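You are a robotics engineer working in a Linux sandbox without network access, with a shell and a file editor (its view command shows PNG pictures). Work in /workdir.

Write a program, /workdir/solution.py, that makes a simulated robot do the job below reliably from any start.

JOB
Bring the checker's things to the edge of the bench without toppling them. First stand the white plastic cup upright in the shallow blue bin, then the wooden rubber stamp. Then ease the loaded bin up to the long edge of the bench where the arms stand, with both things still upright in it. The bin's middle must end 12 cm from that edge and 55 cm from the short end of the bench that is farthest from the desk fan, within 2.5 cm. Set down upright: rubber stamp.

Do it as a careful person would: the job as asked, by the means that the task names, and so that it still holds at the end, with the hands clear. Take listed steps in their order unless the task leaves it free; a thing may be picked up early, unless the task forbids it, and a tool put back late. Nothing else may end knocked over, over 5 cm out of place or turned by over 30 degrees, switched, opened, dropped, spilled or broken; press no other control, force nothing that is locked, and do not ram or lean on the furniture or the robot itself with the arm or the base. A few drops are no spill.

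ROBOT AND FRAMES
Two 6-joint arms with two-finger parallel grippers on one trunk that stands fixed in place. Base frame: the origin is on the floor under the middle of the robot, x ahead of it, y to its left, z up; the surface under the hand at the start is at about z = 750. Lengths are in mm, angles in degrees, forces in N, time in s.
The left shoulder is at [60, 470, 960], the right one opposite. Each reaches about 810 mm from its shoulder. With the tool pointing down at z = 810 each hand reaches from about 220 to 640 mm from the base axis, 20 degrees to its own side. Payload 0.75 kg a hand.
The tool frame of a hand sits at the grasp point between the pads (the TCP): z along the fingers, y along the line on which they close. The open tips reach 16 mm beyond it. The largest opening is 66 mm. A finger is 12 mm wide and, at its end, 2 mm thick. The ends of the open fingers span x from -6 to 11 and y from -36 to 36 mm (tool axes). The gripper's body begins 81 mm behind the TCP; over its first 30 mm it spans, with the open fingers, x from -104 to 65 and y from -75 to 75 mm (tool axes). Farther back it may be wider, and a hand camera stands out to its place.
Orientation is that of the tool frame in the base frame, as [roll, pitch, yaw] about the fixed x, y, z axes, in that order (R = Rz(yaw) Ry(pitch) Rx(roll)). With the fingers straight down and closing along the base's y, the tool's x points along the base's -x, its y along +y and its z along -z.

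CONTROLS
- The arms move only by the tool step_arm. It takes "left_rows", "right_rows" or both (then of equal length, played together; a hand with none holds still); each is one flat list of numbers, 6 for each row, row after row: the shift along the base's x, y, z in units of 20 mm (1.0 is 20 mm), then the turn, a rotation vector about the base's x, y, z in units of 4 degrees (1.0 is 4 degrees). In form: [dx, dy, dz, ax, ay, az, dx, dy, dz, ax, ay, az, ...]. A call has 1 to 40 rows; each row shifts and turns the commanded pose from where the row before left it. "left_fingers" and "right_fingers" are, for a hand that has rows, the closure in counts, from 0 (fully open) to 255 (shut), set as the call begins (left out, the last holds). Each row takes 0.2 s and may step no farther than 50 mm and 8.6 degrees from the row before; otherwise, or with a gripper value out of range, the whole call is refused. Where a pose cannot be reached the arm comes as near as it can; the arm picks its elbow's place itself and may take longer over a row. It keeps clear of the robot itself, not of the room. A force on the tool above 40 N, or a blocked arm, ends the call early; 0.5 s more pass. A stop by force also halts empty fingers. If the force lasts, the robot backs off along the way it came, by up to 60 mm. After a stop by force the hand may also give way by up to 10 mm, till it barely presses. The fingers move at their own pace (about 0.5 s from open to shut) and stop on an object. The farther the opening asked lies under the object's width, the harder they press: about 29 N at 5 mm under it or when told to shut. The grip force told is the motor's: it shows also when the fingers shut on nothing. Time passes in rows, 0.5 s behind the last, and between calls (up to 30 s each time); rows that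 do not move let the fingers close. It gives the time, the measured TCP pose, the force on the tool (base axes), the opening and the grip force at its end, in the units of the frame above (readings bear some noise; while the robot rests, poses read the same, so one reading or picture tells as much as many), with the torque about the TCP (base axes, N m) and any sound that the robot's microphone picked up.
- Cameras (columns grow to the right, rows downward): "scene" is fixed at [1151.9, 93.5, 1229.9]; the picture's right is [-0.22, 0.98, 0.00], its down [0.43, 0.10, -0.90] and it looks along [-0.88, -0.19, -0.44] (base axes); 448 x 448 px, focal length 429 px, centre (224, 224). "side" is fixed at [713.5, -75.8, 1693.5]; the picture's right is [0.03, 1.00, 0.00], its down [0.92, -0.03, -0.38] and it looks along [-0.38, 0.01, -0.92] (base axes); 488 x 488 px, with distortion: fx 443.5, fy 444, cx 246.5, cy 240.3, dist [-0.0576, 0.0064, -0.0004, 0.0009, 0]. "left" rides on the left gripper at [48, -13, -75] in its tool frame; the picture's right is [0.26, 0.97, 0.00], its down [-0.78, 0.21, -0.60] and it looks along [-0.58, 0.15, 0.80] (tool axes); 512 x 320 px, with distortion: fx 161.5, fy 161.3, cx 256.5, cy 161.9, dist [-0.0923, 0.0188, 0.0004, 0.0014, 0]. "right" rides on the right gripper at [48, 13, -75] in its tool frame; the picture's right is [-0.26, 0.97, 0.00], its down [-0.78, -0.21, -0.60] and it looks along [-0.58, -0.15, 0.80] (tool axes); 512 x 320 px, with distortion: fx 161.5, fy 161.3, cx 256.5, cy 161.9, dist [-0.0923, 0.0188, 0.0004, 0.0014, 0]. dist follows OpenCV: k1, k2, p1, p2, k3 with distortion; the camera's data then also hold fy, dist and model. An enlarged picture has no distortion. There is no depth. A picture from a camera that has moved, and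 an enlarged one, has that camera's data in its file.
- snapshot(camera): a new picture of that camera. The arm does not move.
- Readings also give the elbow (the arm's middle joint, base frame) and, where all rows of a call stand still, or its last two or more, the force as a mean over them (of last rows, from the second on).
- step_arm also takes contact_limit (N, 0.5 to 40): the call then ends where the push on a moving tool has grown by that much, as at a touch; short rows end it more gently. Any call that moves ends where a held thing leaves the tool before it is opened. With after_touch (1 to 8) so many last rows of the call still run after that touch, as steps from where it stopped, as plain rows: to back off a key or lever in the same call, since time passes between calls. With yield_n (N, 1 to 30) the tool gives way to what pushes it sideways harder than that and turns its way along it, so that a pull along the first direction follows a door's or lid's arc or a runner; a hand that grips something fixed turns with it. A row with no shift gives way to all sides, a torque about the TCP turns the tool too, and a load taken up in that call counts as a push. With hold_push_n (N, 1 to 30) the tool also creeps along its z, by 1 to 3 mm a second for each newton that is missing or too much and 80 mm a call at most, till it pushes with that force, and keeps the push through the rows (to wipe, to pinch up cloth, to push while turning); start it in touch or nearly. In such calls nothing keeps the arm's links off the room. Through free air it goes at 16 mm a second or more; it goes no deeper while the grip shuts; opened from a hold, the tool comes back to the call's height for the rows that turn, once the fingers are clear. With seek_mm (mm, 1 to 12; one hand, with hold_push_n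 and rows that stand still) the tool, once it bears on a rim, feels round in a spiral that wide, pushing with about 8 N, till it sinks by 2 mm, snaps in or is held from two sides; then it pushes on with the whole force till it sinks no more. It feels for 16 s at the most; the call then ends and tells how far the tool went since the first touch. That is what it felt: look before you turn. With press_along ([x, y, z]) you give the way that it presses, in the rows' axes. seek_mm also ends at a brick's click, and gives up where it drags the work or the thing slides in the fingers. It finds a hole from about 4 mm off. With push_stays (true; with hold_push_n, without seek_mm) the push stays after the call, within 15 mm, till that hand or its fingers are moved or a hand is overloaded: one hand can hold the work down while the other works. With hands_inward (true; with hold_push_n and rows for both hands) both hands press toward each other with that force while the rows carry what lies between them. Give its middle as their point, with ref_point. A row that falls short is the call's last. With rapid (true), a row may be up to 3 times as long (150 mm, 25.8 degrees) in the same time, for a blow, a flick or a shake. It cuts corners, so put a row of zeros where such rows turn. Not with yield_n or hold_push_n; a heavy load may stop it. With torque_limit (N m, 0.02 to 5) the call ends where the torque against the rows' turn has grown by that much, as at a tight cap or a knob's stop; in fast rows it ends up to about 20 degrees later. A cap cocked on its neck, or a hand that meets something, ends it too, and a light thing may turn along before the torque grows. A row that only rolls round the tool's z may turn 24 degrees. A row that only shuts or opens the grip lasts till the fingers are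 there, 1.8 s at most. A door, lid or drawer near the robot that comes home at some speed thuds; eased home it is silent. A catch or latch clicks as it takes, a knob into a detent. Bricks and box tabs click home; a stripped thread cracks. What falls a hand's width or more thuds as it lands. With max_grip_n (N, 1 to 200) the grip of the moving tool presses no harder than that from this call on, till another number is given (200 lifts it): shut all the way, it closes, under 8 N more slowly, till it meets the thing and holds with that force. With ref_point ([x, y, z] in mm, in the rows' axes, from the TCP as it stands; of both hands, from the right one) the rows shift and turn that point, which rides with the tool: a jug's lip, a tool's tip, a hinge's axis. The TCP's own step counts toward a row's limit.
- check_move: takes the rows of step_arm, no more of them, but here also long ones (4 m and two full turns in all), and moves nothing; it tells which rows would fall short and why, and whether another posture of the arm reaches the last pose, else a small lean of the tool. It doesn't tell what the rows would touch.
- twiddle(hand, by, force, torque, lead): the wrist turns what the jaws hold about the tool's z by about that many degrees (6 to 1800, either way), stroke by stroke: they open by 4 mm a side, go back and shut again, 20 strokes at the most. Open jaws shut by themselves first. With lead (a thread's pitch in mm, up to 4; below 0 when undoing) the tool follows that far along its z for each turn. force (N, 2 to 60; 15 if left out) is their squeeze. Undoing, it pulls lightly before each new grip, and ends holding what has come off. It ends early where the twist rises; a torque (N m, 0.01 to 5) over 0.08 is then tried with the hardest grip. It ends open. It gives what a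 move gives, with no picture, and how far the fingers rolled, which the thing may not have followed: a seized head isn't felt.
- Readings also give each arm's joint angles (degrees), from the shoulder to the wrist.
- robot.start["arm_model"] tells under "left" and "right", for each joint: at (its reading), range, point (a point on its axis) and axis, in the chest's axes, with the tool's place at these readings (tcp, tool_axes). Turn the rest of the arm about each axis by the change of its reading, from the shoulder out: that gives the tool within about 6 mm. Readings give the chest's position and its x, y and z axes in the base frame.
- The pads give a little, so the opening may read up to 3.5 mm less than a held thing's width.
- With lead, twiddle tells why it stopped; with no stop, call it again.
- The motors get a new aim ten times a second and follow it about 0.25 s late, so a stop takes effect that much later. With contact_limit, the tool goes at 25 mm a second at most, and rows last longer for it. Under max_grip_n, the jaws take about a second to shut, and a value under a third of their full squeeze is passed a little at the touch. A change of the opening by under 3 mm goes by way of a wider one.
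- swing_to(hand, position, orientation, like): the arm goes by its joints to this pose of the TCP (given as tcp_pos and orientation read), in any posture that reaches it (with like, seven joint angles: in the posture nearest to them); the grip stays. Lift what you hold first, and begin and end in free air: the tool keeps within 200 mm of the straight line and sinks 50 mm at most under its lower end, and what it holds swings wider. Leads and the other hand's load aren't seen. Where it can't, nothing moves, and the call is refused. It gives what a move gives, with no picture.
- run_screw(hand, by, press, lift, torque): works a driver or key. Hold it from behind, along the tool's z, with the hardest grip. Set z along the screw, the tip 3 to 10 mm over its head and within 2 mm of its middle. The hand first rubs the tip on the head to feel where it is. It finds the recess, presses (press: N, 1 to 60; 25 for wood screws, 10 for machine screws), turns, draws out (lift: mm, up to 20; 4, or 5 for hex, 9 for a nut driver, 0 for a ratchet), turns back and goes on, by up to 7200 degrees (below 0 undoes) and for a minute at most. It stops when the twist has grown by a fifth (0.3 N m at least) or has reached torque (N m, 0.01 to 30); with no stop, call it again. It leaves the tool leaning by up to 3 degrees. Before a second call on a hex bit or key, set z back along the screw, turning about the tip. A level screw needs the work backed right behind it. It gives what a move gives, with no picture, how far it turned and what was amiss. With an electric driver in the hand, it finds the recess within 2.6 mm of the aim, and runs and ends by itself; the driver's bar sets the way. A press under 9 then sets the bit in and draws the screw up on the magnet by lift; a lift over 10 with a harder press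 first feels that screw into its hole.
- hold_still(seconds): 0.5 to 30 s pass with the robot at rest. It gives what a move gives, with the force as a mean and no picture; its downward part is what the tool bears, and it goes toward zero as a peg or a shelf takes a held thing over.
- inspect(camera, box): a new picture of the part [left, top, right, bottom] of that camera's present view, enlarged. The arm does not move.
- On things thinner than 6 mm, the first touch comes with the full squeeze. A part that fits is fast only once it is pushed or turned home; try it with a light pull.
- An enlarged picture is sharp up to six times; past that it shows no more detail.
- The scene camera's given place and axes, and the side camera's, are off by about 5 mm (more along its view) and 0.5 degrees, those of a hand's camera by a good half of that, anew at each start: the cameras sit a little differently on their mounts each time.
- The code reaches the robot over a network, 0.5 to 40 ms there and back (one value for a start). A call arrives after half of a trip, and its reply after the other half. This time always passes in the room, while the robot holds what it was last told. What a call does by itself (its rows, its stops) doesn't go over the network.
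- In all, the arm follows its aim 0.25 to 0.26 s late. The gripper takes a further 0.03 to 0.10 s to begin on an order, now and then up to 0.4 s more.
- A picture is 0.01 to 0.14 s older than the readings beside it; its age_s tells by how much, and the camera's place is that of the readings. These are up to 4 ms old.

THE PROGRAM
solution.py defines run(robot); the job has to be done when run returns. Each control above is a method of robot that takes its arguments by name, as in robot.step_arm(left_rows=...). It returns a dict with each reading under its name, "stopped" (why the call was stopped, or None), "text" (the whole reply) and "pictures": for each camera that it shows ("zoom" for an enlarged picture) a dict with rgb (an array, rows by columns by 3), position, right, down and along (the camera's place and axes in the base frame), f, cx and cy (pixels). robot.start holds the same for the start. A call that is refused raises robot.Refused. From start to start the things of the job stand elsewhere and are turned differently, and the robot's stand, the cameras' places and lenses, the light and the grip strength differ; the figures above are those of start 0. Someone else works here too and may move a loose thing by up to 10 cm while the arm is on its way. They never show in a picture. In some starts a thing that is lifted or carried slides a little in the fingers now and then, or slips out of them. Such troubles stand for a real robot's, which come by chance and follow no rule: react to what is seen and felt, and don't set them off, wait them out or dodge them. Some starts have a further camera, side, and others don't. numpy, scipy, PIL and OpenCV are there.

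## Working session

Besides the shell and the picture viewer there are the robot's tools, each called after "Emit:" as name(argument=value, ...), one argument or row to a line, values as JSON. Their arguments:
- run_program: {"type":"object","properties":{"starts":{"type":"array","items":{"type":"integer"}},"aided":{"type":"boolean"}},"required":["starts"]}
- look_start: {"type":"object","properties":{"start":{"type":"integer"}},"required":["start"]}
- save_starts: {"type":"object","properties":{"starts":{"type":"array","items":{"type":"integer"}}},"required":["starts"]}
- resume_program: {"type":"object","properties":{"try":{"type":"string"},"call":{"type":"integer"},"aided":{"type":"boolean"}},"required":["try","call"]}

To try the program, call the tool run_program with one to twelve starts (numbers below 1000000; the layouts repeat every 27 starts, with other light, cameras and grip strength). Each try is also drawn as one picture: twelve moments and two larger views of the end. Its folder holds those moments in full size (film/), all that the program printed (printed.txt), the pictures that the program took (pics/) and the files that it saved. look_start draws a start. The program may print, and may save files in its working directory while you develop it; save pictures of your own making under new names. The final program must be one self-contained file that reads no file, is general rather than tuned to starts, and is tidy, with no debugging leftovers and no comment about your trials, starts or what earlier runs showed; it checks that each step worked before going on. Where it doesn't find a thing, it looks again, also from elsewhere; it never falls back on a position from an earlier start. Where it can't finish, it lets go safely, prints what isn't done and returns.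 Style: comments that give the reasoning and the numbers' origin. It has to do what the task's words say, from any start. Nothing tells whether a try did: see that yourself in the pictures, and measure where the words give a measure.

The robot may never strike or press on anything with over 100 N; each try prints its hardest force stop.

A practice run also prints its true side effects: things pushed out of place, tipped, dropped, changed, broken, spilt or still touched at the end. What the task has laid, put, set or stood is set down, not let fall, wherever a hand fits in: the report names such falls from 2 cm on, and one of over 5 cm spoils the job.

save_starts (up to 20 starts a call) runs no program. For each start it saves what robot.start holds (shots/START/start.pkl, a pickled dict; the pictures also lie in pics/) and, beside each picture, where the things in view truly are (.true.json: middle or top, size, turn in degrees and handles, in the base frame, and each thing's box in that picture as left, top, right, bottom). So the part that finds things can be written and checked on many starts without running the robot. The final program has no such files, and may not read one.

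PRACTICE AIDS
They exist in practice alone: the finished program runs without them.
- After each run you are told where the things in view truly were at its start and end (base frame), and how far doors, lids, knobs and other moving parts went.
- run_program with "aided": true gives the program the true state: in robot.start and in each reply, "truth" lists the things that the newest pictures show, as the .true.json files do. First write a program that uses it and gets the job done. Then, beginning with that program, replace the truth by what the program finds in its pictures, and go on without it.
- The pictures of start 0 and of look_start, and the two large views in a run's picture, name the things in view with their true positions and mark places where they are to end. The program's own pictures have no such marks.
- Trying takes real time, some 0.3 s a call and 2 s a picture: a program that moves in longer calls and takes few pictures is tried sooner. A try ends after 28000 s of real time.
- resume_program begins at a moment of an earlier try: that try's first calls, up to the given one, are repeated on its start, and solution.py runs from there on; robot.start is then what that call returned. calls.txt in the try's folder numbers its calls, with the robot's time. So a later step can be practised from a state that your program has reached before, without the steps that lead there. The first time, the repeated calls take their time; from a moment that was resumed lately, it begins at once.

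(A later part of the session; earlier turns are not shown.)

View /workdir/v/a.png

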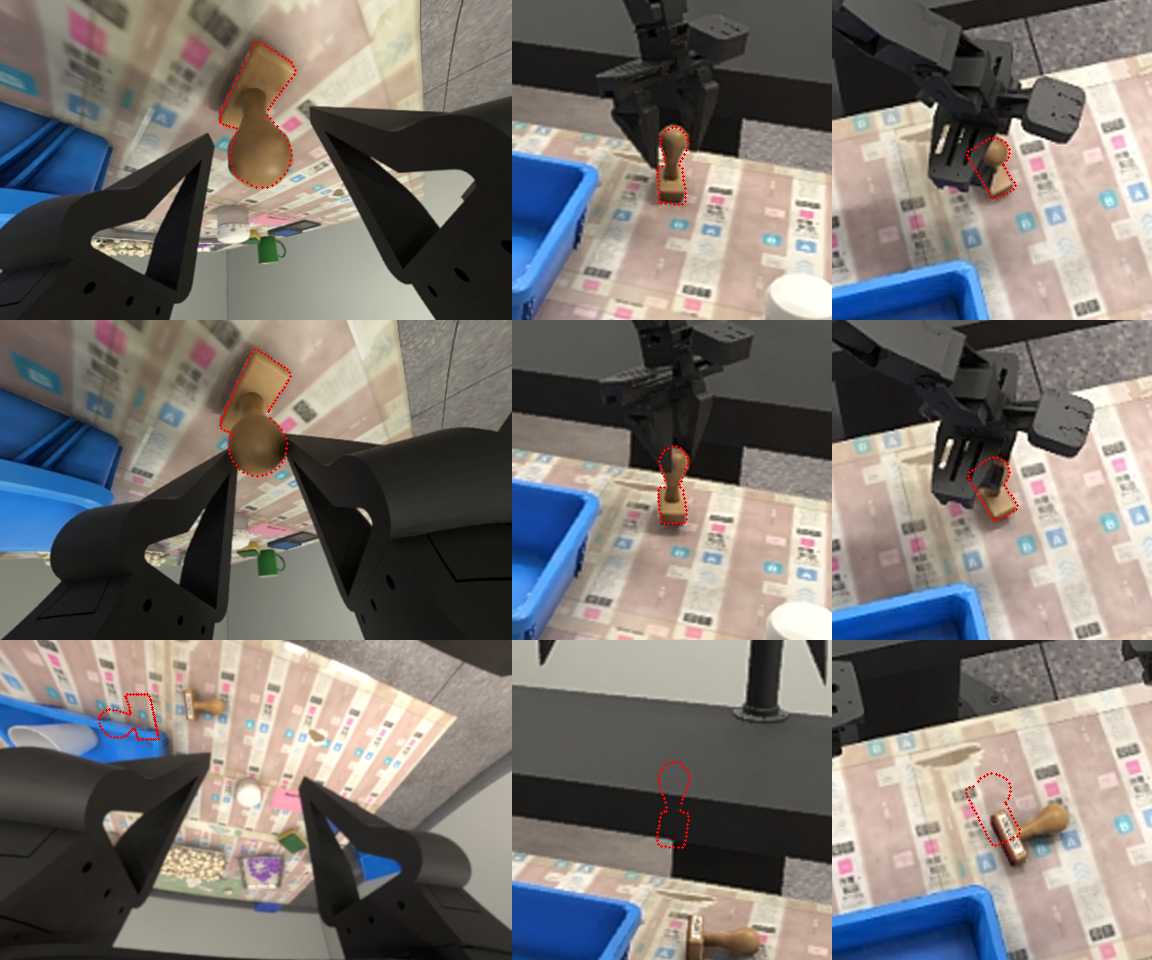

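```bash
cd /workdir && wc src/*.py && cat build.sh debug.py && cat src/p1_views.py src/p2_map.py
```

```text
  127   687  5516 src/p1_views.py
  124   749  5737 src/p2_map.py
  300  1878 14300 src/p3_things.py
  222  1388 11195 src/p4_arm.py
   93   448  3974 src/p5_room.py
   83   675  4714 src/p6_bench.py
  194  1454  9618 src/p7_plan.py
  331  1798 15117 src/p8_job.py
 1474  9077 70171 total
# sh build.sh [debug.py [more.py]] : without arguments the clean program
cat src/p*.py "$@" > solution.py


# ---- debug appendix ----
import time as _time, pickle as _pickle, resource as _res
np.set_printoptions(precision=1,suppress=True,linewidth=200)
_T0=_time.time(); _N=[0]
def LOG(*a):
    with open('log.txt','a') as f: print('%4.0f'%(_time.time()-_T0),*[round(float(x),2) if isinstance(x,(float,np.floating)) else x for x in a],file=f)
def _t(t): return '%s %s tilt %.1f yaw %.1f q %.2f;'%(t.shape.name,t.p,t.tilt,np.degrees(np.arctan2(t.R[1,0],t.R[0,0])),t.quality)
_last=[None]
def KEEP(views,things,tag):
    _N[0]+=1
    same=_last[0] is not None and _last[0][0]==[id(v) for v in views] and _last[0][2] is views[0]
    D=_last[0][1] if same else [{k:(cv2.imencode('.png',x)[1] if k=='rgb' else np.packbits(x) if k=='clear' else x) for k,x in v.__dict__.items() if k not in('likeness','tints','cloth','by_bin','bin')} for v in views]
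    if not same: _last[0]=([id(v) for v in views],_N[0],views[0])
    _pickle.dump((tag,D,[(t.shape.name,t.R,t.p,t.quality) for t in things]),open('look%02d.pkl'%_N[0],'wb'))
    LOG('look',_N[0],tag,_t(things[0]) if things else '')
def _wrap(owner,name,after):
    f=getattr(owner,name) if owner else globals()[name]
    def g(*a,**k):
        r=f(*a,**k); after(r,*a,**k); return r
    setattr(owner,name,g) if owner else globals().__setitem__(name,g)
_wrap(Job,'locate',lambda r,j,s,v,anywhere=False:KEEP(v,([j.things[s]] if s in j.things else [])+j.others(s),'ok' if r else 'MISS '+s.name))
_wrap(Job,'see_in_hand',lambda r,j,arm:(KEEP(r,[j.things[j.gripped]]+j.others(j.gripped),'hand'),LOG('  held',j.held.p,j.held.R[:,2]*57.3,'gap',arm.gap,'low',j.things[j.gripped].lowest)))
_wrap(Job,'take',lambda r,j,s,w:LOG('take',r,w.arm.gap,w.arm.readings[w.arm.name+'_finger_force']))
_wrap(Job,'finish',lambda r,j:(LOG('END',*map(_t,j.things.values()),'goal',j.goal,'MB',_res.getrusage(0).ru_maxrss//1024),print('goal',j.goal,'bin',j.things[BIN].p[:2])))
_wrap(Arm,'move',lambda r,a,R,p,*x,**k:LOG(' move',a.name,p,a.pose[1]-p,np.degrees(rotvec_of(a.pose[0]@R.T))))
_wrap(Arm,'step',lambda r,a,**k:r and LOG('STOPPED',r,a.gap))
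_wrap(Room,'picture',lambda v,r,c:c in r.arms and LOG(' reg',c,v.C-v.C0,np.degrees(rotvec_of(v.R@v.R0.T))))
_w=lambda w:'cost %.1f %s %s yaw %.0f tilt %.0f'%(w.cost,w.arm.name,w.p,np.degrees(yaw_of(w.R)),np.degrees(np.arccos(min(1,-w.R[2,2]))))
_wrap(None,'plan_transfer',lambda r,*a:LOG('way',_w(r[0]),'RELAY' if r[1] else ''))
_wrap(None,'plan_slide',lambda r,*a:LOG('slide',_w(r[0]),r[1]))
_wrap(None,'line_through',lambda r,p,n:LOG('edge',r[0]*57.3,r[1],np.rint(p@r[0]-r[1]).astype(int)))
_wrap(None,'fan_evidence',lambda r,v:LOG('fan',v.camera,r.max()))
_init=Trouble.__init__
def _ti(self,*a): _init(self,*a); LOG('TROUBLE',*a)
Trouble.__init__=_ti
import collections
import copy
import itertools

import cv2
import numpy as np
from scipy import optimize, spatial
from scipy.spatial.transform import Rotation

BENCH_Z = 750.0
UP = np.array([0.0, 0.0, 1.0])


def unit(v):
    return v / np.linalg.norm(v, axis=-1, keepdims=True)


def turn(rotvec):
    return Rotation.from_rotvec(rotvec).as_matrix()


def rotvec_of(matrix):
    return Rotation.from_matrix(matrix).as_rotvec()


def disc(radius):
    return cv2.getStructuringElement(cv2.MORPH_ELLIPSE, (2 * radius + 1, 2 * radius + 1))


def opened(mask, radius):
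    return cv2.morphologyEx(mask.astype(np.uint8), cv2.MORPH_OPEN, disc(radius)) > 0


def grown(mask, radius):
    return cv2.dilate(mask.astype(np.uint8), disc(radius)) > 0


def large(mask, pixels):
    """The mask's patches of at least that size."""
    _, labels, stats, _ = cv2.connectedComponentsWithStats(mask.astype(np.uint8))
    return mask & (stats[:, cv2.CC_STAT_AREA] >= pixels)[labels]


def sample(image, uv):
    """Bilinear values of an image at pixel places of any array shape."""
    flat = uv.reshape(-1, 2).astype(np.float32)
    count = len(flat)
    # cv2.remap takes maps of under 32767 columns, so the list is folded.
    folded = np.pad(flat, ((0, -count % 1024), (0, 0))).reshape(-1, 1024, 2)
    out = cv2.remap(image, folded, None, cv2.INTER_LINEAR, borderMode=cv2.BORDER_REPLICATE)
    return out.reshape((-1,) + image.shape[2:])[:count].reshape(uv.shape[:-1] + image.shape[2:])


class View:
    """A picture, the pose that was read for its camera (C0, R0) and the true one (C, R)."""

    def __init__(self, picture, camera, white=(0.0, 0.0)):
        self.camera = camera
        self.rgb = np.ascontiguousarray(picture["rgb"])
        self.f = np.array([picture["f"], picture.get("fy", picture["f"])], float)
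        # The given centre counts from a pixel's corner, OpenCV from its middle.
        self.centre = np.array([picture["cx"], picture["cy"]], float) - 0.5
        self.dist = np.array(picture.get("dist", np.zeros(5)), float)
        u, _, vt = np.linalg.svd(np.array([picture[k] for k in ("right", "down", "along")], float).T)
        self.C0, self.R0 = np.array(picture["position"], float), u @ vt
        self.C, self.R = self.C0.copy(), self.R0.copy()
        # How far the read pose may be off (mm, degrees): a hand's by its joints, a fixed camera's by its mount.
        self.doubt = (6.0, 3.0 if camera in ("left", "right") else 0.5)
        self.joints = self.bin = None
        self.size = np.array(self.rgb.shape[1::-1])
        self.level = np.percentile(self.rgb.max(2), 85) + 1.0
        self.balance(white)

    def balance(self, white):
        """Takes the camera's colour cast out, and marks the black robot and the blue bin."""
        rgb = cv2.GaussianBlur(self.rgb.astype(np.float32), (0, 0), 0.6)
        log = np.log(rgb + 8)
        # Redness and yellowness are log ratios of the channels, 0 for white; light is 1 for the lit cloth.
        red, yellow = log[..., 0] - log[..., 1] - white[0], log[..., 1] - log[..., 2] - white[1]
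        light = rgb.max(2) / self.level
        self.white, self.tints, self.likeness = white, (red, yellow, light), {}
        blue = opened((red + yellow < -0.9) & (light > 0.25), 2)
        # The robot is big; small dark patches are print or shade.
        dark = large(opened((light < 0.36) & (red + yellow < 0.28), 3) & ~blue, 900)
        self.clear = ~grown(dark, 1)
        self.cloth = ~grown(dark | opened(blue, 7), 2)
        self.by_bin = np.zeros(light.shape, np.uint8)
        for patch in cv2.findContours(grown(large(blue, 900), 20).astype(np.uint8), cv2.RETR_EXTERNAL, cv2.CHAIN_APPROX_SIMPLE)[0]:
            cv2.fillConvexPoly(self.by_bin, cv2.convexHull(patch), 1)
        self.by_bin = cv2.erode(self.by_bin, disc(23))

    def hide(self, lumps):
        """Counts as unseen what lies within the outlines of these convex lumps of points."""
        mask = np.zeros(self.clear.shape, np.uint8)
        for lump in lumps:
            lump = lump[(lump - self.C) @ self.R[:, 2] > 10]
            if len(lump):
                cv2.fillConvexPoly(mask, cv2.convexHull(np.rint(self.project(lump)).astype(np.int32)), 1)
        self.clear = self.clear & ~grown(mask, 1)

    def project(self, points):
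        local = (np.asarray(points, float) - self.C) @ self.R
        xy = np.clip(local[..., :2] / np.maximum(local[..., 2:], 1e-3), -4, 4)
        x, y = xy[..., 0], xy[..., 1]
        k1, k2, p1, p2, k3 = self.dist
        r2 = x * x + y * y
        gain = 1 + r2 * (k1 + r2 * (k2 + r2 * k3))
        bent = np.stack([x * gain + 2 * p1 * x * y + p2 * (r2 + 2 * x * x),
                         y * gain + 2 * p2 * x * y + p1 * (r2 + 2 * y * y)], -1)
        return bent * self.f + self.centre

    def rays(self, uv):
        """Unit rays in the camera's own axes."""
        K = np.array([[self.f[0], 0, self.centre[0]], [0, self.f[1], self.centre[1]], [0, 0, 1]])
        xy = cv2.undistortPoints(np.asarray(uv, float).reshape(-1, 1, 2), K, self.dist).reshape(-1, 2)
        return unit(np.c_[xy, np.ones(len(xy))])

    def at_height(self, uv, z):
        rays = self.rays(uv) @ self.R.T
        return self.C + rays * ((z - self.C[2]) / rays[:, 2:])

    def inside(self, uv, margin=0):
        return ((uv >= margin) & (uv <= self.size - 1 - margin)).all(-1)

    def shows(self, uv, mask):
        index = np.clip(np.rint(uv), 0, self.size - 1).astype(int)
        return self.inside(uv) & mask[index[..., 1], index[..., 0]]


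# The plan is a picture of the bench top from straight above: rows along x, columns along y.
CELL = 2.0
PLAN_ORIGIN = np.array([100.0, -1000.0])
PLAN_SHAPE = (400, 1000)
PATCH = 10


def plan_points(z=BENCH_Z):
    rows, columns = np.indices(PLAN_SHAPE)
    return np.dstack([PLAN_ORIGIN[0] + CELL * rows, PLAN_ORIGIN[1] + CELL * columns, np.full(PLAN_SHAPE, z)])


def plan_to_base(cells):
    cells = np.asarray(cells, float).reshape(-1, 2)
    return np.c_[PLAN_ORIGIN + CELL * cells[:, ::-1], np.full(len(cells), BENCH_Z)]


class Plan:
    """A view laid flat on the bench top."""
    POINTS = plan_points()

    def __init__(self, view):
        uv = view.project(self.POINTS).astype(np.float32)
        steps = [np.linalg.norm(np.gradient(uv, axis=axis), axis=2) for axis in (0, 1)]
        self.sharpness = np.minimum(*steps) / CELL
        self.valid = view.shows(uv, view.cloth) & (self.sharpness > 1 / 7)
        self.rgb = cv2.remap(view.rgb, uv, None, cv2.INTER_LINEAR).astype(np.float32)
        weight = self.valid.astype(np.float32)[..., None]
        mean = cv2.blur(self.rgb * weight, (25, 25)) / (cv2.blur(weight, (25, 25))[..., None] + 1e-3)
        self.detail = cv2.GaussianBlur((self.rgb / (mean + 10) - mean / (mean + 10)) * weight, (0, 0), 0.8)


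def match_plans(a, b, reach, most=150):
    """Places on plan a and the same places on plan b, sought up to `reach` mm apart."""
    span = int(reach / CELL)
    usable = cv2.blur((a.valid & b.valid).astype(np.float32), (2 * PATCH + 1,) * 2) > 0.9
    border = PATCH + span
    usable[:border] = usable[-border:] = usable[:, :border] = usable[:, -border:] = False
    corners = cv2.goodFeaturesToTrack(a.detail[..., 1], most, 0.01, 9, mask=usable.astype(np.uint8), blockSize=9)
    here, there = [], []
    for u, v in ([] if corners is None else corners.reshape(-1, 2).astype(int)):
        patch = a.detail[v - PATCH:v + PATCH + 1, u - PATCH:u + PATCH + 1]
        window = b.detail[v - border:v + border + 1, u - border:u + border + 1]
        score = cv2.matchTemplate(window, patch, cv2.TM_CCOEFF_NORMED)
        _, best, _, (i, j) = cv2.minMaxLoc(score)
        if best > 0.6 and 0 < i < 2 * span and 0 < j < 2 * span:
            here.append((u, v))
            there.append((u - span + i + peak_offset(score[j, i - 1:i + 2]),
                          v - span + j + peak_offset(score[j - 1:j + 2, i])))
    if len(here) < 10:
        return np.zeros((0, 3)), np.zeros((0, 3))
    here, there = np.array(here, float), np.array(there)
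    _, good = cv2.findHomography(here, there, cv2.RANSAC, 1.2)
    good = np.zeros(len(here), bool) if good is None or good.sum() < 10 else good.ravel() > 0
    return plan_to_base(here[good]), plan_to_base(there[good])


def peak_offset(three):
    bend = three[0] - 2 * three[1] + three[2]
    return 0.5 * (three[0] - three[2]) / bend if bend < 0 else 0.0


def ground_and_slope(view, rays):
    """Where camera rays meet the bench, the slope of that by the camera's shift and turn, and its blur."""
    d = rays @ view.R.T
    arm = d * ((BENCH_Z - view.C[2]) / d[:, 2:])
    by_shift = np.eye(3)[:2] - (d[:, :2] / d[:, 2:])[:, :, None] * UP
    by_turn = np.cross(arm[:, None, :], by_shift)
    blur = np.linalg.norm(arm, axis=1) / view.f[0] * rays[:, 2] / np.sqrt(np.abs(d[:, 2]))
    return (view.C + arm)[:, :2], np.concatenate([by_shift, by_turn], 2), blur


def adjust(views, ties):
    """Bundle adjustment of the views' poses on the flat bench."""
    slot = {id(view): slice(6 * k, 6 * k + 6) for k, view in enumerate(views)}
    for step in range(12):
        normal, pull = np.zeros((6 * len(views),) * 2), np.zeros(6 * len(views))
        for view in views:
            own = slot[id(view)]
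            trust = np.repeat([view.doubt[0], np.radians(view.doubt[1])], 3) ** -2.0
            normal[own, own] += np.diag(trust)
            pull[own] -= trust * np.r_[view.C - view.C0, rotvec_of(view.R @ view.R0.T)]
        for a, rays_a, b, rays_b in ties:
            place, slope, blur = ground_and_slope(a, rays_a)
            slopes = [(a, slope)]
            if b is None:
                other = rays_b[:, :2]
            else:
                other, slope, blur_b = ground_and_slope(b, rays_b)
                slopes.append((b, -slope))
                blur = np.hypot(blur, blur_b)
            miss = place - other
            for view, slope in slopes:
                # A miss counts relative to the cameras' height, or shrinking the whole scene would pay.
                slope[:, :, 2] -= miss / ((view.C[2] - BENCH_Z) * len(slopes))
            sigma = 0.3 + 0.25 * blur
            weight = sigma ** -2 / (1 + (miss ** 2).sum(1) / (sigma * max(1.5, 20 / 2 ** step)) ** 2)
            for view, slope in slopes:
                pull[slot[id(view)]] -= np.einsum("n,nij,ni->j", weight, slope, miss)
                for second, second_slope in slopes:
                    normal[slot[id(view)], slot[id(second)]] += np.einsum("n,nij,nik->jk", weight, slope, second_slope)
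        change = np.linalg.solve(normal, pull)
        for view in views:
            shift, twist = change[slot[id(view)]].reshape(2, 3)
            view.C, view.R = view.C + shift, turn(twist) @ view.R


def rays_to(view, points):
    return unit(points - view.C) @ view.R


def tie_views(views, reach, same_camera=False):
    plans = [Plan(view) for view in views]
    ties = []
    for (a, plan_a), (b, plan_b) in itertools.combinations(zip(views, plans), 2):
        if same_camera and a.camera != b.camera:
            continue
        here, there = match_plans(plan_a, plan_b, reach, 80)
        if len(here):
            ties.append((a, rays_to(a, here), b, rays_to(b, there)))
    adjust(views, ties)
    return ties
```

```bash
cd /workdir && cat src/p3_things.py
```

```text
def lathe(profile, count=32):
    """Points on the rings (radius, height) of a turned body."""
    angle = np.linspace(0, 2 * np.pi, count, endpoint=False)
    return np.concatenate([np.c_[r * np.cos(angle), r * np.sin(angle), np.full(count, z)] for r, z in profile])


def slab(levels):
    """Points on the rounded rectangles (length in x, length in y, corner radius, height) of a box."""
    points = []
    for x, y, r, z in levels:
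        for a in np.radians(np.arange(0, 360, 18) + 9):
            c, s = np.cos(a), np.sin(a)
            points.append([np.sign(c) * (x / 2 - r) + r * c, np.sign(s) * (y / 2 - r) + r * s, z])
    return np.array(points)


def ramp(x, low, high):
    return np.clip((x - low) / (high - low), 0, 1)


class Shape:
    """A thing's convex parts (origin: middle of its foot), its colour test and the ways it can rest."""

    def __init__(self, name, parts, colour, rests):
        self.name, self.parts, self.colour, self.rests = name, parts, colour, rests
        self.points = np.concatenate(parts)
        self.faces = [np.unique(spatial.ConvexHull(part).equations.round(6), axis=0) for part in parts]
        self.middle = (self.points.min(0) + self.points.max(0)) / 2

    def resting(self, lean, yaw, xy, floor):
        R = turn(UP * yaw) @ turn(np.radians(lean))
        p = np.r_[xy - (R @ self.middle)[:2], floor - (self.points @ R.T)[:, 2].min()]
        return Thing(self, R, p)


class Thing:
    """A shape at a pose, with how well the pictures bore it out (0 to 1)."""

    def __init__(self, shape, R, p, quality=0.0):
        self.shape, self.R, self.p, self.quality = shape, R, p, quality

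    def placed(self, points):
        return np.asarray(points, float) @ self.R.T + self.p

    def local(self, points):
        return (points - self.p) @ self.R

    def moved(self, R, shift):
        return Thing(self.shape, R @ self.R, R @ self.p + shift, self.quality)

    @property
    def middle(self):
        return self.placed(self.shape.middle)

    @property
    def tilt(self):
        return np.degrees(np.arccos(np.clip(self.R[2, 2], -1, 1)))

    @property
    def lowest(self):
        return self.placed(self.shape.points)[:, 2].min()


def cup_colour(red, yellow, light, by_bin):
    """White, or tinted up to half as blue as the bin by the light that the bin throws back."""
    tint = np.clip(-red - yellow, 0, 0.75)
    return (ramp(np.abs(red + 0.35 * tint) / (1 + 2 * tint), 0.075, 0.035) * ramp(light, 0.22, 0.34)
            * ramp(np.abs(yellow + 0.65 * tint) / (1 + 2 * tint), 0.14, 0.08))


def stamp_colour(red, yellow, light, by_bin):
    """Yellower than the pink cloth. In the bin's blue light its shaded sides turn dark grey."""
    shaded = np.maximum(ramp(red + yellow, 0.0, 0.2), ramp(red + yellow, -0.9, -0.5) * ramp(light, 0.5, 0.4))
    return np.maximum(ramp(yellow, 0.09, 0.21) * ramp(red, 0.06, 0.14), by_bin * shaded)


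def bin_colour(red, yellow, light, by_bin):
    """Deep blue, but only pale blue where the rim glints."""
    return (0.6 * ramp(red + yellow, -0.2, -0.5) + 0.4 * ramp(red + yellow, -0.5, -1.1)) * ramp(light, 0.05, 0.1)


CUP_TOP, CUP_RADIUS, CUP_TAPER = 100.0, 36.3, np.radians(4.3)
CUP = Shape("cup", [lathe([(26, 0), (29, 3), (CUP_RADIUS, CUP_TOP)])], cup_colour,
            [((0, 0, 0), 1), ((85.7, 0, 0), 12)])
KNOB_HEIGHT = 62.0
STAMP = Shape("stamp", [slab([(54, 24, 2, 0), (58, 27, 2, 4), (58, 27, 2, 13.5), (55, 24, 2, 15)]),
                        lathe([(8, 15), (6.5, 32)], 16),
                        lathe([(6.5, 32), (10, 44), (13.8, 54), (15.2, KNOB_HEIGHT), (12.5, 69), (6, 75)], 24)],
              stamp_colour, [((0, 0, 0), -6), ((88, 0, 0), 16), ((0, 105, 0), 16)])
BIN_SIZE, BIN_TOP, BIN_LIP, BIN_FLOOR = np.array([210.0, 303.0]), 78.0, 14.0, 4.0
BIN = Shape("bin", [slab([(*BIN_SIZE, 18, 63), (*BIN_SIZE, 18, 76), (*BIN_SIZE - 4, 16, BIN_TOP)]),
                    slab([(182, 275, 14, 0), (192, 285, 14, 63)])], bin_colour, [((0, 0, 0), -12)])


def likeness(view, shape):
    """How much each pixel has the shape's colour (0 to 1)."""
    if shape not in view.likeness:
        view.likeness[shape] = shape.colour(*view.tints, view.by_bin).astype(np.float32)
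    return view.likeness[shape]


def white_of(views):
    """The colour cast of a camera, from the cloth's white stripes."""
    ahead = (np.abs(Plan.POINTS[..., :2] - [470, 0]) < [170, 500]).all(-1)
    pixels = np.concatenate([plan.rgb[plan.valid & ahead] for plan in map(Plan, views)])
    pixels = pixels[(pixels.max(1) < 250) & (pixels.sum(1) > np.percentile(pixels.sum(1), 30))]
    log = np.log(pixels + 8)
    red, yellow = log[:, 0] - log[:, 1], log[:, 1] - log[:, 2]
    white = np.percentile(red, 20)
    return np.array([white, np.median(yellow[np.abs(red - white) < 0.015])])


def white_on(cup, views):
    """The colour cast of a camera, from the white cup: unlike the stripes it is seldom overexposed."""
    tints = []
    for view in views:
        mask = np.zeros(view.clear.shape, np.uint8)
        cv2.fillConvexPoly(mask, cv2.convexHull(view.project(cup.placed(CUP.points)).astype(np.int32)), 1)
        mask = (cv2.erode(mask, disc(2)) > 0) & view.clear & (view.rgb.max(2) < 250)
        tints.append(np.c_[view.tints[0][mask], view.tints[1][mask]])
    tints = np.concatenate(tints)
    # The pink cloth shines on the cup, so the correction is held to 0.05 and is taken at two thirds.
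    return views[0].white + (2 / 3 * np.clip(np.median(tints, 0), -0.075, 0.075) if len(tints) > 500 else 0)


def over_bin(bin_, points, margin=0.0):
    return (np.abs(bin_.local(points)[..., :2]) < BIN_SIZE / 2 + margin).all(-1)


def among(others, views):
    """Copies of the views that allow for other things: blind where the cup or the stamp shows, aware of the bin."""
    views = [copy.copy(view) for view in views]
    for view, other in itertools.product(views, others):
        if other.shape is BIN:
            view.bin = other
        else:
            view.hide(other.placed(part) for part in other.shape.parts)
    return views


def behind_wall(points, view):
    """Whether a wall of the bin stands between the points and the camera."""
    bin_ = view.bin
    if bin_ is None:
        return np.zeros(points.shape[:-1], bool)
    rise = np.clip((bin_.p[2] + BIN_TOP - points[..., 2:]) / np.maximum(view.C[2] - points[..., 2:], 1), 0, 1)
    at_rim = points + rise * (view.C - points)
    within = over_bin(bin_, points, -BIN_LIP)
    crosses = over_bin(bin_, at_rim) | over_bin(bin_, (points + at_rim) / 2)
    return (rise[..., 0] > 0) & np.where(within, ~over_bin(bin_, at_rim, -BIN_LIP - 3), crosses)


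def outline(thing, view):
    """Points of the thing that lie on its outline in this view, and the outward way from each."""
    parts = [thing.placed(part) for part in thing.shape.parts]
    ahead = unit(unit(np.concatenate(parts) - view.C).mean(0))
    across = unit(np.cross(ahead, [0.6, 0.8, 0.01]))
    axes = np.array([across, np.cross(ahead, across), ahead]).T

    def flat(points):
        local = (points - view.C) @ axes
        return local[:, :2] / np.maximum(local[:, 2:], 1e-3)

    hulls = [part[cv2.convexHull(flat(part).astype(np.float32), returnPoints=False).ravel()] for part in parts]
    walls = [unit(np.cross(np.roll(hull, -1, 0) - view.C, hull - view.C)) for hull in hulls]
    spacing = max(np.ptp(thing.shape.points, axis=0).max() / 30, 2 * np.linalg.norm(thing.middle - view.C) / view.f[0])
    points, outward = [], []
    for hull, wall in zip(hulls, walls):
        edge = np.roll(hull, -1, 0) - hull
        lengths = np.linalg.norm(np.cross(edge, unit(hull - view.C)), axis=1)
        ends = np.cumsum(lengths)
        along = np.arange(spacing / 2, ends[-1], spacing)
        k = np.searchsorted(ends, along)
        spots = hull[k] + edge[k] * (1 - (ends[k] - along) / lengths[k])[:, None]
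        free = np.ones(len(k), bool)
        for other in walls:
            if other is not wall:
                free &= ((spots - view.C) @ other.T).max(1) > 0.5
        points.append(spots[free])
        outward.append(wall[k][free])
    return np.concatenate(points), np.concatenate(outward)


def edge_profiles(thing, view, reach):
    """Samples the picture across the outline. Gives the points, their outward ways, the offsets (mm),
    how much the thing seems to end at each offset, and whether that could be seen."""
    points, outward = outline(thing, view)
    pixel = np.linalg.norm(thing.middle - view.C) / view.f[0]
    step = max(0.4 * pixel, reach / 20)
    width = int(max(2.5, 2 * pixel) / step) + 1
    count = int(reach / step) + 1
    offsets = step * (np.arange(-count - width, count + width) + 0.5)
    uv = view.project(points[:, None] + offsets[:, None] * outward[:, None])

    def either_side(values):
        total = np.cumsum(np.pad(values, ((0, 0), (1, 0))), 1)
        means = (total[:, width:] - total[:, :-width]) / width
        return means[:, :-width], means[:, width:]

    seen = sum(either_side(~view.shows(uv, view.clear) | behind_wall(points, view)[:, None])) == 0
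    inner, outer = either_side(sample(likeness(view, thing.shape), uv))
    contrast = inner - outer
    if thing.shape is CUP and reach <= 8:
        # Before a white stripe of the cloth the cup's edge shows in brightness alone.
        inner_light, outer_light = either_side(np.log(sample(view.rgb, uv)[..., 1] + 8.0))
        contrast += 0.8 * np.minimum(inner, outer) * ramp(np.abs(inner_light - outer_light), 0.03, 0.12)
    return points, outward, step * np.arange(-count, count + 1), contrast * seen, seen


def fit(thing, views, reaches=(12, 8, 5, 3), give=None):
    """Moves the thing until its outline lies on the pictures' edges, which are sought nearer and nearer.

    The columns of give are the motions (shift of the middle, turn) by which it may well be off;
    by default it slides and turns on its floor."""
    first = thing
    if give is None:
        give = np.diag([20.0, 20.0, 0, 0, 0, 0.4])
    amounts = np.zeros(give.shape[1])
    for reach in reaches:
        slopes, misses, weights = [], [], []
        for view in views:
            points, outward, offsets, contrast, seen = edge_profiles(thing, view, reach)
            best = (contrast * (1 - 0.4 * (offsets / reach) ** 2)).argmax(1)
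            rows = np.arange(len(best))
            strength = contrast[rows, best] * seen[rows, np.maximum(best - 1, 0)] * seen[rows, (best + 1) % len(offsets)]
            pixel = np.linalg.norm(points - view.C, axis=1) / view.f[0]
            slopes.append(np.c_[outward, np.cross(points - thing.middle, outward)] @ give)
            misses.append(offsets[best])
            # Neighbouring points err alike, so each counts as a fifth of a measurement of 1 mm and a pixel.
            weights.append(0.2 * ramp(strength, 0.25, 0.7) / (1 + pixel ** 2))
        slopes, misses, weights = map(np.concatenate, (slopes, misses, weights))
        change = np.zeros_like(amounts)
        for scale in (1.0, 0.5, 0.3):
            robust = weights / (1 + ((misses - slopes @ change) / (scale * reach)) ** 2) ** 2
            change = np.linalg.solve((slopes.T * robust) @ slopes + np.eye(len(amounts)), slopes.T @ (robust * misses) - amounts)
        amounts += change
        shift, twist = (give @ amounts).reshape(2, 3)
        thing = first.moved(turn(twist), first.middle + shift - turn(twist) @ first.middle)
    thing.quality = quality(thing, views)
    return thing


def quality(thing, views):
    """The share of the outline that has the thing's colour inside it and another outside."""
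    total = weight = 0.0
    for view in views:
        _, _, _, contrast, seen = edge_profiles(thing, view, 3 if thing.shape is BIN else 1.5)
        seen = seen.all(1)
        if len(seen):
            total += contrast.max(1)[seen].sum() / len(seen)
            weight += seen.mean()
    return total / max(weight, 0.4)


def floor_under(bin_, xy):
    return BENCH_Z + (BIN_FLOOR if bin_ is not None and over_bin(bin_, np.r_[xy, BENCH_Z], -BIN_LIP) else 0)


def search(shape, views, low, high, tries=4):
    """The best fit of the shape, standing or lying, anywhere between the corners low and high."""
    cell = np.ptp(shape.points, axis=0).max() / 20
    pad = 14
    xs, ys = (np.arange(a - pad * cell, b + pad * cell, cell) for a, b in zip(low, high))
    heights = np.arange(8, 100, 16)
    grid = np.stack(np.meshgrid(xs, ys, BENCH_Z + heights, indexing="ij"), -1)
    votes, voters = np.zeros(grid.shape[:3], np.float32), np.zeros(grid.shape[:3], np.float32)
    for view in views:
        uv = view.project(grid)
        seen = view.shows(uv, view.clear) & ~behind_wall(grid, view)
        votes += seen * sample(likeness(view, shape), uv)
        voters += seen
    votes = (votes + 0.05) / (voters + 0.2)
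    found = []
    for lean, yaws in shape.rests:
        yaws = np.linspace(0, np.pi if yaws < 0 else 2 * np.pi, abs(yaws), endpoint=False)
        scores = np.array([match_volume(votes, shape.resting(lean, yaw, np.zeros(2), 0), cell, heights) for yaw in yaws])
        scores = scores[:, pad:-pad, pad:-pad]
        for _ in range(tries):
            k, i, j = np.unravel_index(scores.argmax(), scores.shape)
            if scores[k, i, j] < 0.12:
                break
            xy = np.array([xs[pad + i], ys[pad + j]])
            guess = shape.resting(lean, yaws[k], xy, floor_under(views[0].bin, xy))
            found.append(fit(guess, views, reaches=(4 * cell, 3 * cell, 2 * cell, 5, 3)))
            scores[:, max(i - 6, 0):i + 7, max(j - 6, 0):j + 7] = 0
    return sorted(found, key=lambda thing: -thing.quality)


def match_volume(votes, thing, cell, heights):
    """For each place, the mean vote inside the thing less half the mean vote round it."""
    span = np.arange(-14, 15) * cell
    grid = np.stack(np.meshgrid(span, span, heights, indexing="ij"), -1)
    depth = np.full(grid.shape[:3], np.inf)
    for faces in thing.shape.faces:
        depth = np.minimum(depth, (thing.local(grid) @ faces[:, :3].T + faces[:, 3]).max(-1))
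    inside, around = depth < 0, (depth > cell) & (depth < 4 * cell)
    kernel = (inside / inside.sum() - 0.5 * around / around.sum()).astype(np.float32)
    return sum(cv2.filter2D(votes[..., k], -1, kernel[..., k]) for k in range(len(heights)))
```

```bash
cd /workdir && cat src/p4_arm.py src/p5_room.py
```

```text
FULL_GAP = 66.0
TOOL_DOWN = np.diag([-1.0, 1.0, -1.0])
# Of the seven joint readings the third has no range: the arms have six joints.
JOINTS = [0, 1, 3, 4, 5, 6]
# The sharp corner of each open fingertip in tool axes, as the hand cameras see it.
FINGERTIPS = np.array([[7.5, -33.7, 16.5], [7.5, 33.7, 16.5]])
ROW_SECONDS = 0.2
# From the point where the wrist's three axes meet to the TCP.
WRIST = 200.0


class Trouble(Exception):
    """A step did not work out."""


def wrapped(angle):
    return (angle + np.pi) % (2 * np.pi) - np.pi


def pointing(yaw, tilt=0.0):
    """The tool straight down, tilted forward about its closing line, then turned about the vertical (degrees)."""
    return turn(UP * np.radians(yaw)) @ turn([0, -np.radians(tilt), 0]) @ TOOL_DOWN


def yaw_of(R):
    """The tool's turn about the vertical, taken from its closing line."""
    return np.arctan2(-R[0, 1], R[1, 1])


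class Arm:
    """One arm. Its readings are off by some degrees, so its true pose comes from a model taught by its camera."""

    def __init__(self, robot, name, readings):
        self.robot, self.name, self.readings = robot, name, readings
        model, chest = robot.start["arm_model"][name], np.array(robot.start["chest position"])
        axes = np.array(robot.start["chest axes"])
        self.points = chest + np.array(model["point"])[JOINTS] @ axes
        self.axes = unit(np.array(model["axis"])[JOINTS] @ axes)
        self.zero = np.radians(model["at"])[JOINTS]
        self.limits = np.radians(model["range"])[JOINTS]
        self.tool = (np.array(model["tool_axes"]) @ axes).T, chest + np.array(model["tcp"]) @ axes
        self.shoulder = self.points[1]
        self.side = np.sign(self.shoulder[1])
        # The camera's mount in tool axes, as the robot's data give it.
        right, along = unit(np.array([0.256 * self.side, 0.967, 0])), np.array([-0.577, 0.153 * self.side, 0.803])
        along = unit(along - right * (along @ right))
        self.mount_R = np.array([right, np.cross(along, right), along]).T
        self.mount_p = np.array([48.3, -12.8 * self.side, -75.1])
        # Six joint offsets, then a shift and a turn of the whole arm.
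        self.errors = np.zeros(12)
        self.sightings = []

    @property
    def joints(self):
        return np.radians(self.readings[self.name + "_joint angles"])[JOINTS]

    @property
    def gap(self):
        return self.readings[self.name + "_finger_gap"]

    def chain(self, joints):
        """Tool axes, TCP and Jacobian for each row of joint angles."""
        joints = np.atleast_2d(joints)
        R, t = np.tile(np.eye(3), (len(joints), 1, 1)), np.zeros((len(joints), 3))
        points, axes = [], []
        for k in range(6):
            points.append(R @ self.points[k] + t)
            axes.append(R @ self.axes[k])
            R = R @ turn(np.outer(joints[:, k] - self.zero[k], self.axes[k]))
            t = points[-1] - R @ self.points[k]
        p = R @ self.tool[1] + t
        columns = [np.c_[np.cross(axis, p - point), axis] for point, axis in zip(points, axes)]
        return R @ self.tool[0], p, np.stack(columns, -1)

    def truly(self, joints):
        R, p, slope = self.chain(joints + self.errors[:6])
        whole = turn(self.errors[9:])
        return whole @ R, p @ whole.T + self.errors[6:9], slope

    @property
    def pose(self):
        R, p, _ = self.truly(self.joints)
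        return R[0], p[0]

    @property
    def camera_pose(self):
        R, p = self.pose
        return R @ self.mount_R, p + R @ self.mount_p

    def hide_in(self, view):
        """Masks the gripper's body and the forearm in another camera's view; where lit, they are too grey to tell by colour."""
        R, p = self.pose
        ball = lathe([(25, -38), (45, 0), (25, 38)], 8)
        wrist, elbow = p - WRIST * R[:, 2], np.array(self.readings[self.name + "_elbow"])
        body = np.array(list(itertools.product((-104, 65), (-75, 75), (-81, -135)))) @ R.T + p
        view.hide([body, np.r_[ball + p - 125 * R[:, 2], ball + wrist], np.r_[ball + wrist, ball + elbow]])

    def find_mount(self, views):
        """Corrects the camera's place on the gripper by where it sees the open fingertips."""
        # Only what rides with the camera stays black in all of its pictures.
        bright = np.max([view.rgb.max(2) / view.level for view in views], 0).astype(np.float32)
        soft = cv2.GaussianBlur(ramp(bright, 0.3, 0.55), (0, 0), 0.8)
        black = np.argwhere(opened(bright < 0.42, 1))[:, ::-1]
        eye = copy.copy(views[0])
        eye.R, eye.C = self.mount_R, self.mount_p
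        seen = []
        for tip in FINGERTIPS:
            expected = eye.project(tip)
            way = eye.project(tip + [2, -np.sign(tip[1]), 2]) - expected
            near = black[np.linalg.norm(black - expected, axis=1) < 22]
            if not len(near):
                return
            corner = near[(near @ way).argmax()].astype(np.float32).reshape(1, 1, 2)
            seen.append(cv2.cornerSubPix(soft, corner, (4, 4), (-1, -1), (3, 30, 0.01)).ravel())
        # Half a pixel of measuring error against 3 mm of mounting error.
        best = optimize.least_squares(lambda shift: np.r_[(eye.project(FINGERTIPS - shift) - seen).ravel() / 0.5, shift / 3],
                                      np.zeros(3))
        if best.cost < 10:
            self.mount_p = self.mount_p + best.x

    def learn(self, view):
        """Adds a picture whose true camera pose is known, and fits the errors to all such pictures."""
        self.sightings.append((view.joints, view.R, view.C))
        joints, camera_R, camera_p = map(np.array, zip(*self.sightings))
        seen_R = camera_R @ self.mount_R.T
        seen_p = camera_p - seen_R @ self.mount_p
        # A sighting is good to 1 mm and 0.2 degrees. The joints are off by 3 degrees, the map by 4 mm and half a degree.
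        weights = np.tile(np.repeat([1.0, np.radians(0.2)], 3) ** -2, (len(joints), 1))
        # Sag and play vary with the posture, so the newest counts most.
        weights[-1] *= 8
        trust = np.repeat([np.radians(3), np.radians(3), 4.0, np.radians(0.5)], 3) ** -2
        for _ in range(4):
            R, p, slope = self.truly(joints)
            miss = np.c_[seen_p - p, rotvec_of(seen_R @ R.transpose(0, 2, 1))]
            whole = np.tile(np.eye(6), (len(joints), 1, 1))
            whole[:, :3, 3:] = np.cross(p[:, None], np.eye(3))
            slope = np.concatenate([slope, whole], 2)
            self.errors += np.linalg.solve(np.einsum("nij,ni,nik->jk", slope, weights, slope) + np.diag(trust),
                                           np.einsum("nij,ni,ni->j", slope, weights, miss) - trust * self.errors)

    def heading(self, R, p):
        """The tool's yaw, counted so that it jumps only where the wrist's roll ends: facing its own shoulder."""
        outward = np.arctan2(*(p - self.shoulder)[1::-1])
        return outward + wrapped(yaw_of(R) - outward)

    def solve(self, R, p):
        """Joint readings that put the tool truly at each pose, and the degrees left to a joint's limit."""
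        R, p = np.reshape(R, (-1, 3, 3)), np.reshape(p, (-1, 3))
        joints = np.tile(self.zero, (len(p), 1))
        # The search begins from the start posture, swung and rolled toward the pose.
        outward = np.arctan2(*(np.r_[[self.tool[1]], p] - self.shoulder).T[1::-1])
        joints[:, 0] += (outward[1:] - outward[0]) * np.sign(self.axes[0, 2])
        roll = np.array([yaw_of(each) for each in R]) - outward[1:] - (yaw_of(self.tool[0]) - outward[0])
        joints[:, 5] += roll * np.sign(self.axes[5, 2])
        # A radian of turn weighs as much as the 200 mm from the wrist to the TCP.
        scale = np.repeat([1.0, 200.0], 3)
        for _ in range(25):
            now_R, now_p, slope = self.truly(joints)
            miss = np.c_[p - now_p, rotvec_of(R @ now_R.transpose(0, 2, 1))] * scale
            if np.abs(miss).max() < 0.05:
                break
            slope = slope * scale[:, None]
            normal = slope.transpose(0, 2, 1) @ slope + 100 * np.eye(6)
            step = np.linalg.solve(normal, slope.transpose(0, 2, 1) @ miss[..., None])[..., 0]
            joints += step / np.maximum(1, np.abs(step).max(1, keepdims=True) / 0.4)
        joints = wrapped(joints)
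        spare = np.degrees(np.minimum(joints - self.limits[:, 0], self.limits[:, 1] - joints).min(1))
        return joints, np.where(np.abs(miss).max(1) < 1, spare, -np.inf)

    def rows_to(self, R, p, count):
        """Rows that start and end softly and take the tool straight to a true pose."""
        (from_R, to_R), (from_p, to_p), _ = self.chain(np.r_[[self.joints], self.solve(R, p)[0]])
        spin = self.heading(to_R, to_p) - self.heading(from_R, from_p)
        lean = rotvec_of(turn(-spin * UP) @ to_R @ from_R.T)
        pace = np.minimum(np.minimum(np.arange(count), np.arange(count)[::-1]) + 1, 3)
        share = np.r_[0, np.cumsum(pace) / pace.sum()]
        way = turn(np.outer(share * spin, UP)) @ turn(np.outer(share, lean))
        turns = np.degrees(rotvec_of(way[1:] @ way[:-1].transpose(0, 2, 1)))
        return np.c_[np.outer(np.diff(share), to_p - from_p) / 20, turns / 4]

    def rows_needed(self, R, p, speed):
        now_R, now_p = self.pose
        spin = self.heading(R, p) - self.heading(now_R, now_p)
        angle = np.degrees(abs(spin) + np.linalg.norm(rotvec_of(turn(-spin * UP) @ R @ now_R.T)))
        # 6.5 degrees keeps a row under its limit of 8.6; the soft start and end add two rows.
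        steady = max(np.linalg.norm(p - now_p) / (speed * ROW_SECONDS), angle / 6.5)
        return 1 if steady < 0.7 else int(min(steady + 3, 38))

    def step(self, **arguments):
        try:
            reply = self.robot.step_arm(**arguments)
        except self.robot.Refused as refusal:
            raise Trouble(f"a move was refused: {refusal}") from refusal
        self.readings.update(reply)
        return reply["stopped"]

    def off(self, R, p):
        """How far the tool is from a pose: mm, with a degree counted as 1.5 mm (the length of a held thing)."""
        now_R, now_p = self.pose
        return max(np.linalg.norm(p - now_p), 1.5 * np.degrees(np.linalg.norm(rotvec_of(R @ now_R.T))))

    def move(self, R, p, speed=170, within=15.0, tries=4):
        """Goes straight to a true pose. The soft joints fall short, so it adds the rest till it is within reach."""
        for _ in range(tries):
            go_together({self: (R, p)}, speed)
            if self.off(R, p) < within:
                break

    def fingers(self, gap):
        counts = int(round(255 * (1 - gap / FULL_GAP)))
        self.step(**{self.name + "_rows": [0] * 24, self.name + "_fingers": counts})


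def go_together(poses, speed=170):
    """One call that moves each arm to its pose. Two still rows at the end let the lagging joints arrive."""
    count = max(arm.rows_needed(R, p, speed) for arm, (R, p) in poses.items())
    rows = {arm.name + "_rows": arm.rows_to(R, p, count).ravel().tolist() + [0] * 12 for arm, (R, p) in poses.items()}
    stopped = next(iter(poses)).step(**rows)
    if stopped:
        raise Trouble(f"a move was stopped: {stopped}")


class Mosaic:
    """The plans of the survey blended into one, each cell mostly from the views that show it sharpest."""

    def __init__(self, views):
        total = self.detail = self.light = 0
        for view in views:
            plan = Plan(view)
            weight = cv2.blur((plan.valid * plan.sharpness ** 3).astype(np.float32), (5, 5)) * plan.valid
            total = total + weight
            self.detail = self.detail + plan.detail * weight[..., None]
            self.light = self.light + np.log(plan.rgb.max(2) / np.float32(view.level) + 0.05) * weight
        self.valid = total > 0
        self.detail /= total[..., None] + 1e-9
        self.light /= total + 1e-9


class Room:
    """The robot's two arms and its cameras, all tied to one map of the bench."""

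    def __init__(self, robot):
        self.robot = robot
        readings = dict(robot.start)
        self.arms = {name: Arm(robot, name, readings) for name in ("left", "right")}
        self.fixed = [name for name in robot.start["pictures"] if name not in self.arms]
        self.reference, self.mosaic = {}, None

    def snapshot(self, camera):
        white = self.reference[camera].white if camera in self.reference else (0.0, 0.0)
        view = View(self.robot.snapshot(camera=camera)["pictures"][camera], camera, white)
        if camera in self.arms:
            view.joints = self.arms[camera].joints
        return view

    def both_to(self, x, y, z, yaw=0, tilt=0):
        go_together({arm: (pointing(arm.side * yaw, tilt), np.array([x, arm.side * y, z], float))
                     for arm in self.arms.values()})

    def survey(self, height):
        """Pictures the bench from above with both hands, and finds from the cloth's print where they truly were."""
        views = []
        for x, y in ((340, 160), (460, 200), (480, 430), (290, 400), (310, 600)):
            self.both_to(x, y, height)
            views += [self.snapshot(name) for name in self.arms]
        views += [self.snapshot(name) for name in self.fixed]
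        # 24 mm is under half the cloth's stripe period; one hand's views err alike, so they are tied first.
        tie_views(views, 24, same_camera=True)
        tie_views(views, 24)
        tie_views(views, 8)
        self.mosaic = Mosaic(views)
        self.balance(views, white_of)
        for camera, arm in self.arms.items():
            own = [view for view in views if view.camera == camera]
            arm.find_mount(own)
            arm.sightings = []
            for view in own:
                arm.learn(view)
        return views

    def balance(self, views, white_from):
        """Sets each camera's white, for these views and for all later ones."""
        for camera in list(self.arms) + self.fixed:
            own = [view for view in views if view.camera == camera]
            white = white_from(own)
            for view in own:
                view.balance(white)
            self.reference[camera] = own[-1]

    def picture(self, camera):
        """A new picture with its camera's true pose."""
        view, known = self.snapshot(camera), self.reference[camera]
        view.R, view.C = known.R, known.C
        if camera in self.fixed:
            for arm in self.arms.values():
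                arm.hide_in(view)
        else:
            arm = self.arms[camera]
            view.R, view.C = view.R0, view.C0 = arm.camera_pose
            view.doubt = (3.0, 0.6)
            here, there = match_plans(Plan(view), self.mosaic, 14)
            if len(here) >= 20:
                adjust([view], [(view, rays_to(view, here), None, there)])
                arm.learn(view)
        return view

    def pictures(self, *arms):
        """New pictures from these hands and from the fixed cameras."""
        return [self.picture(camera) for camera in [arm.name for arm in arms] + self.fixed]

    def from_both_hands(self, *pose):
        self.both_to(*pose)
        return [self.picture(camera) for camera in self.arms]
```

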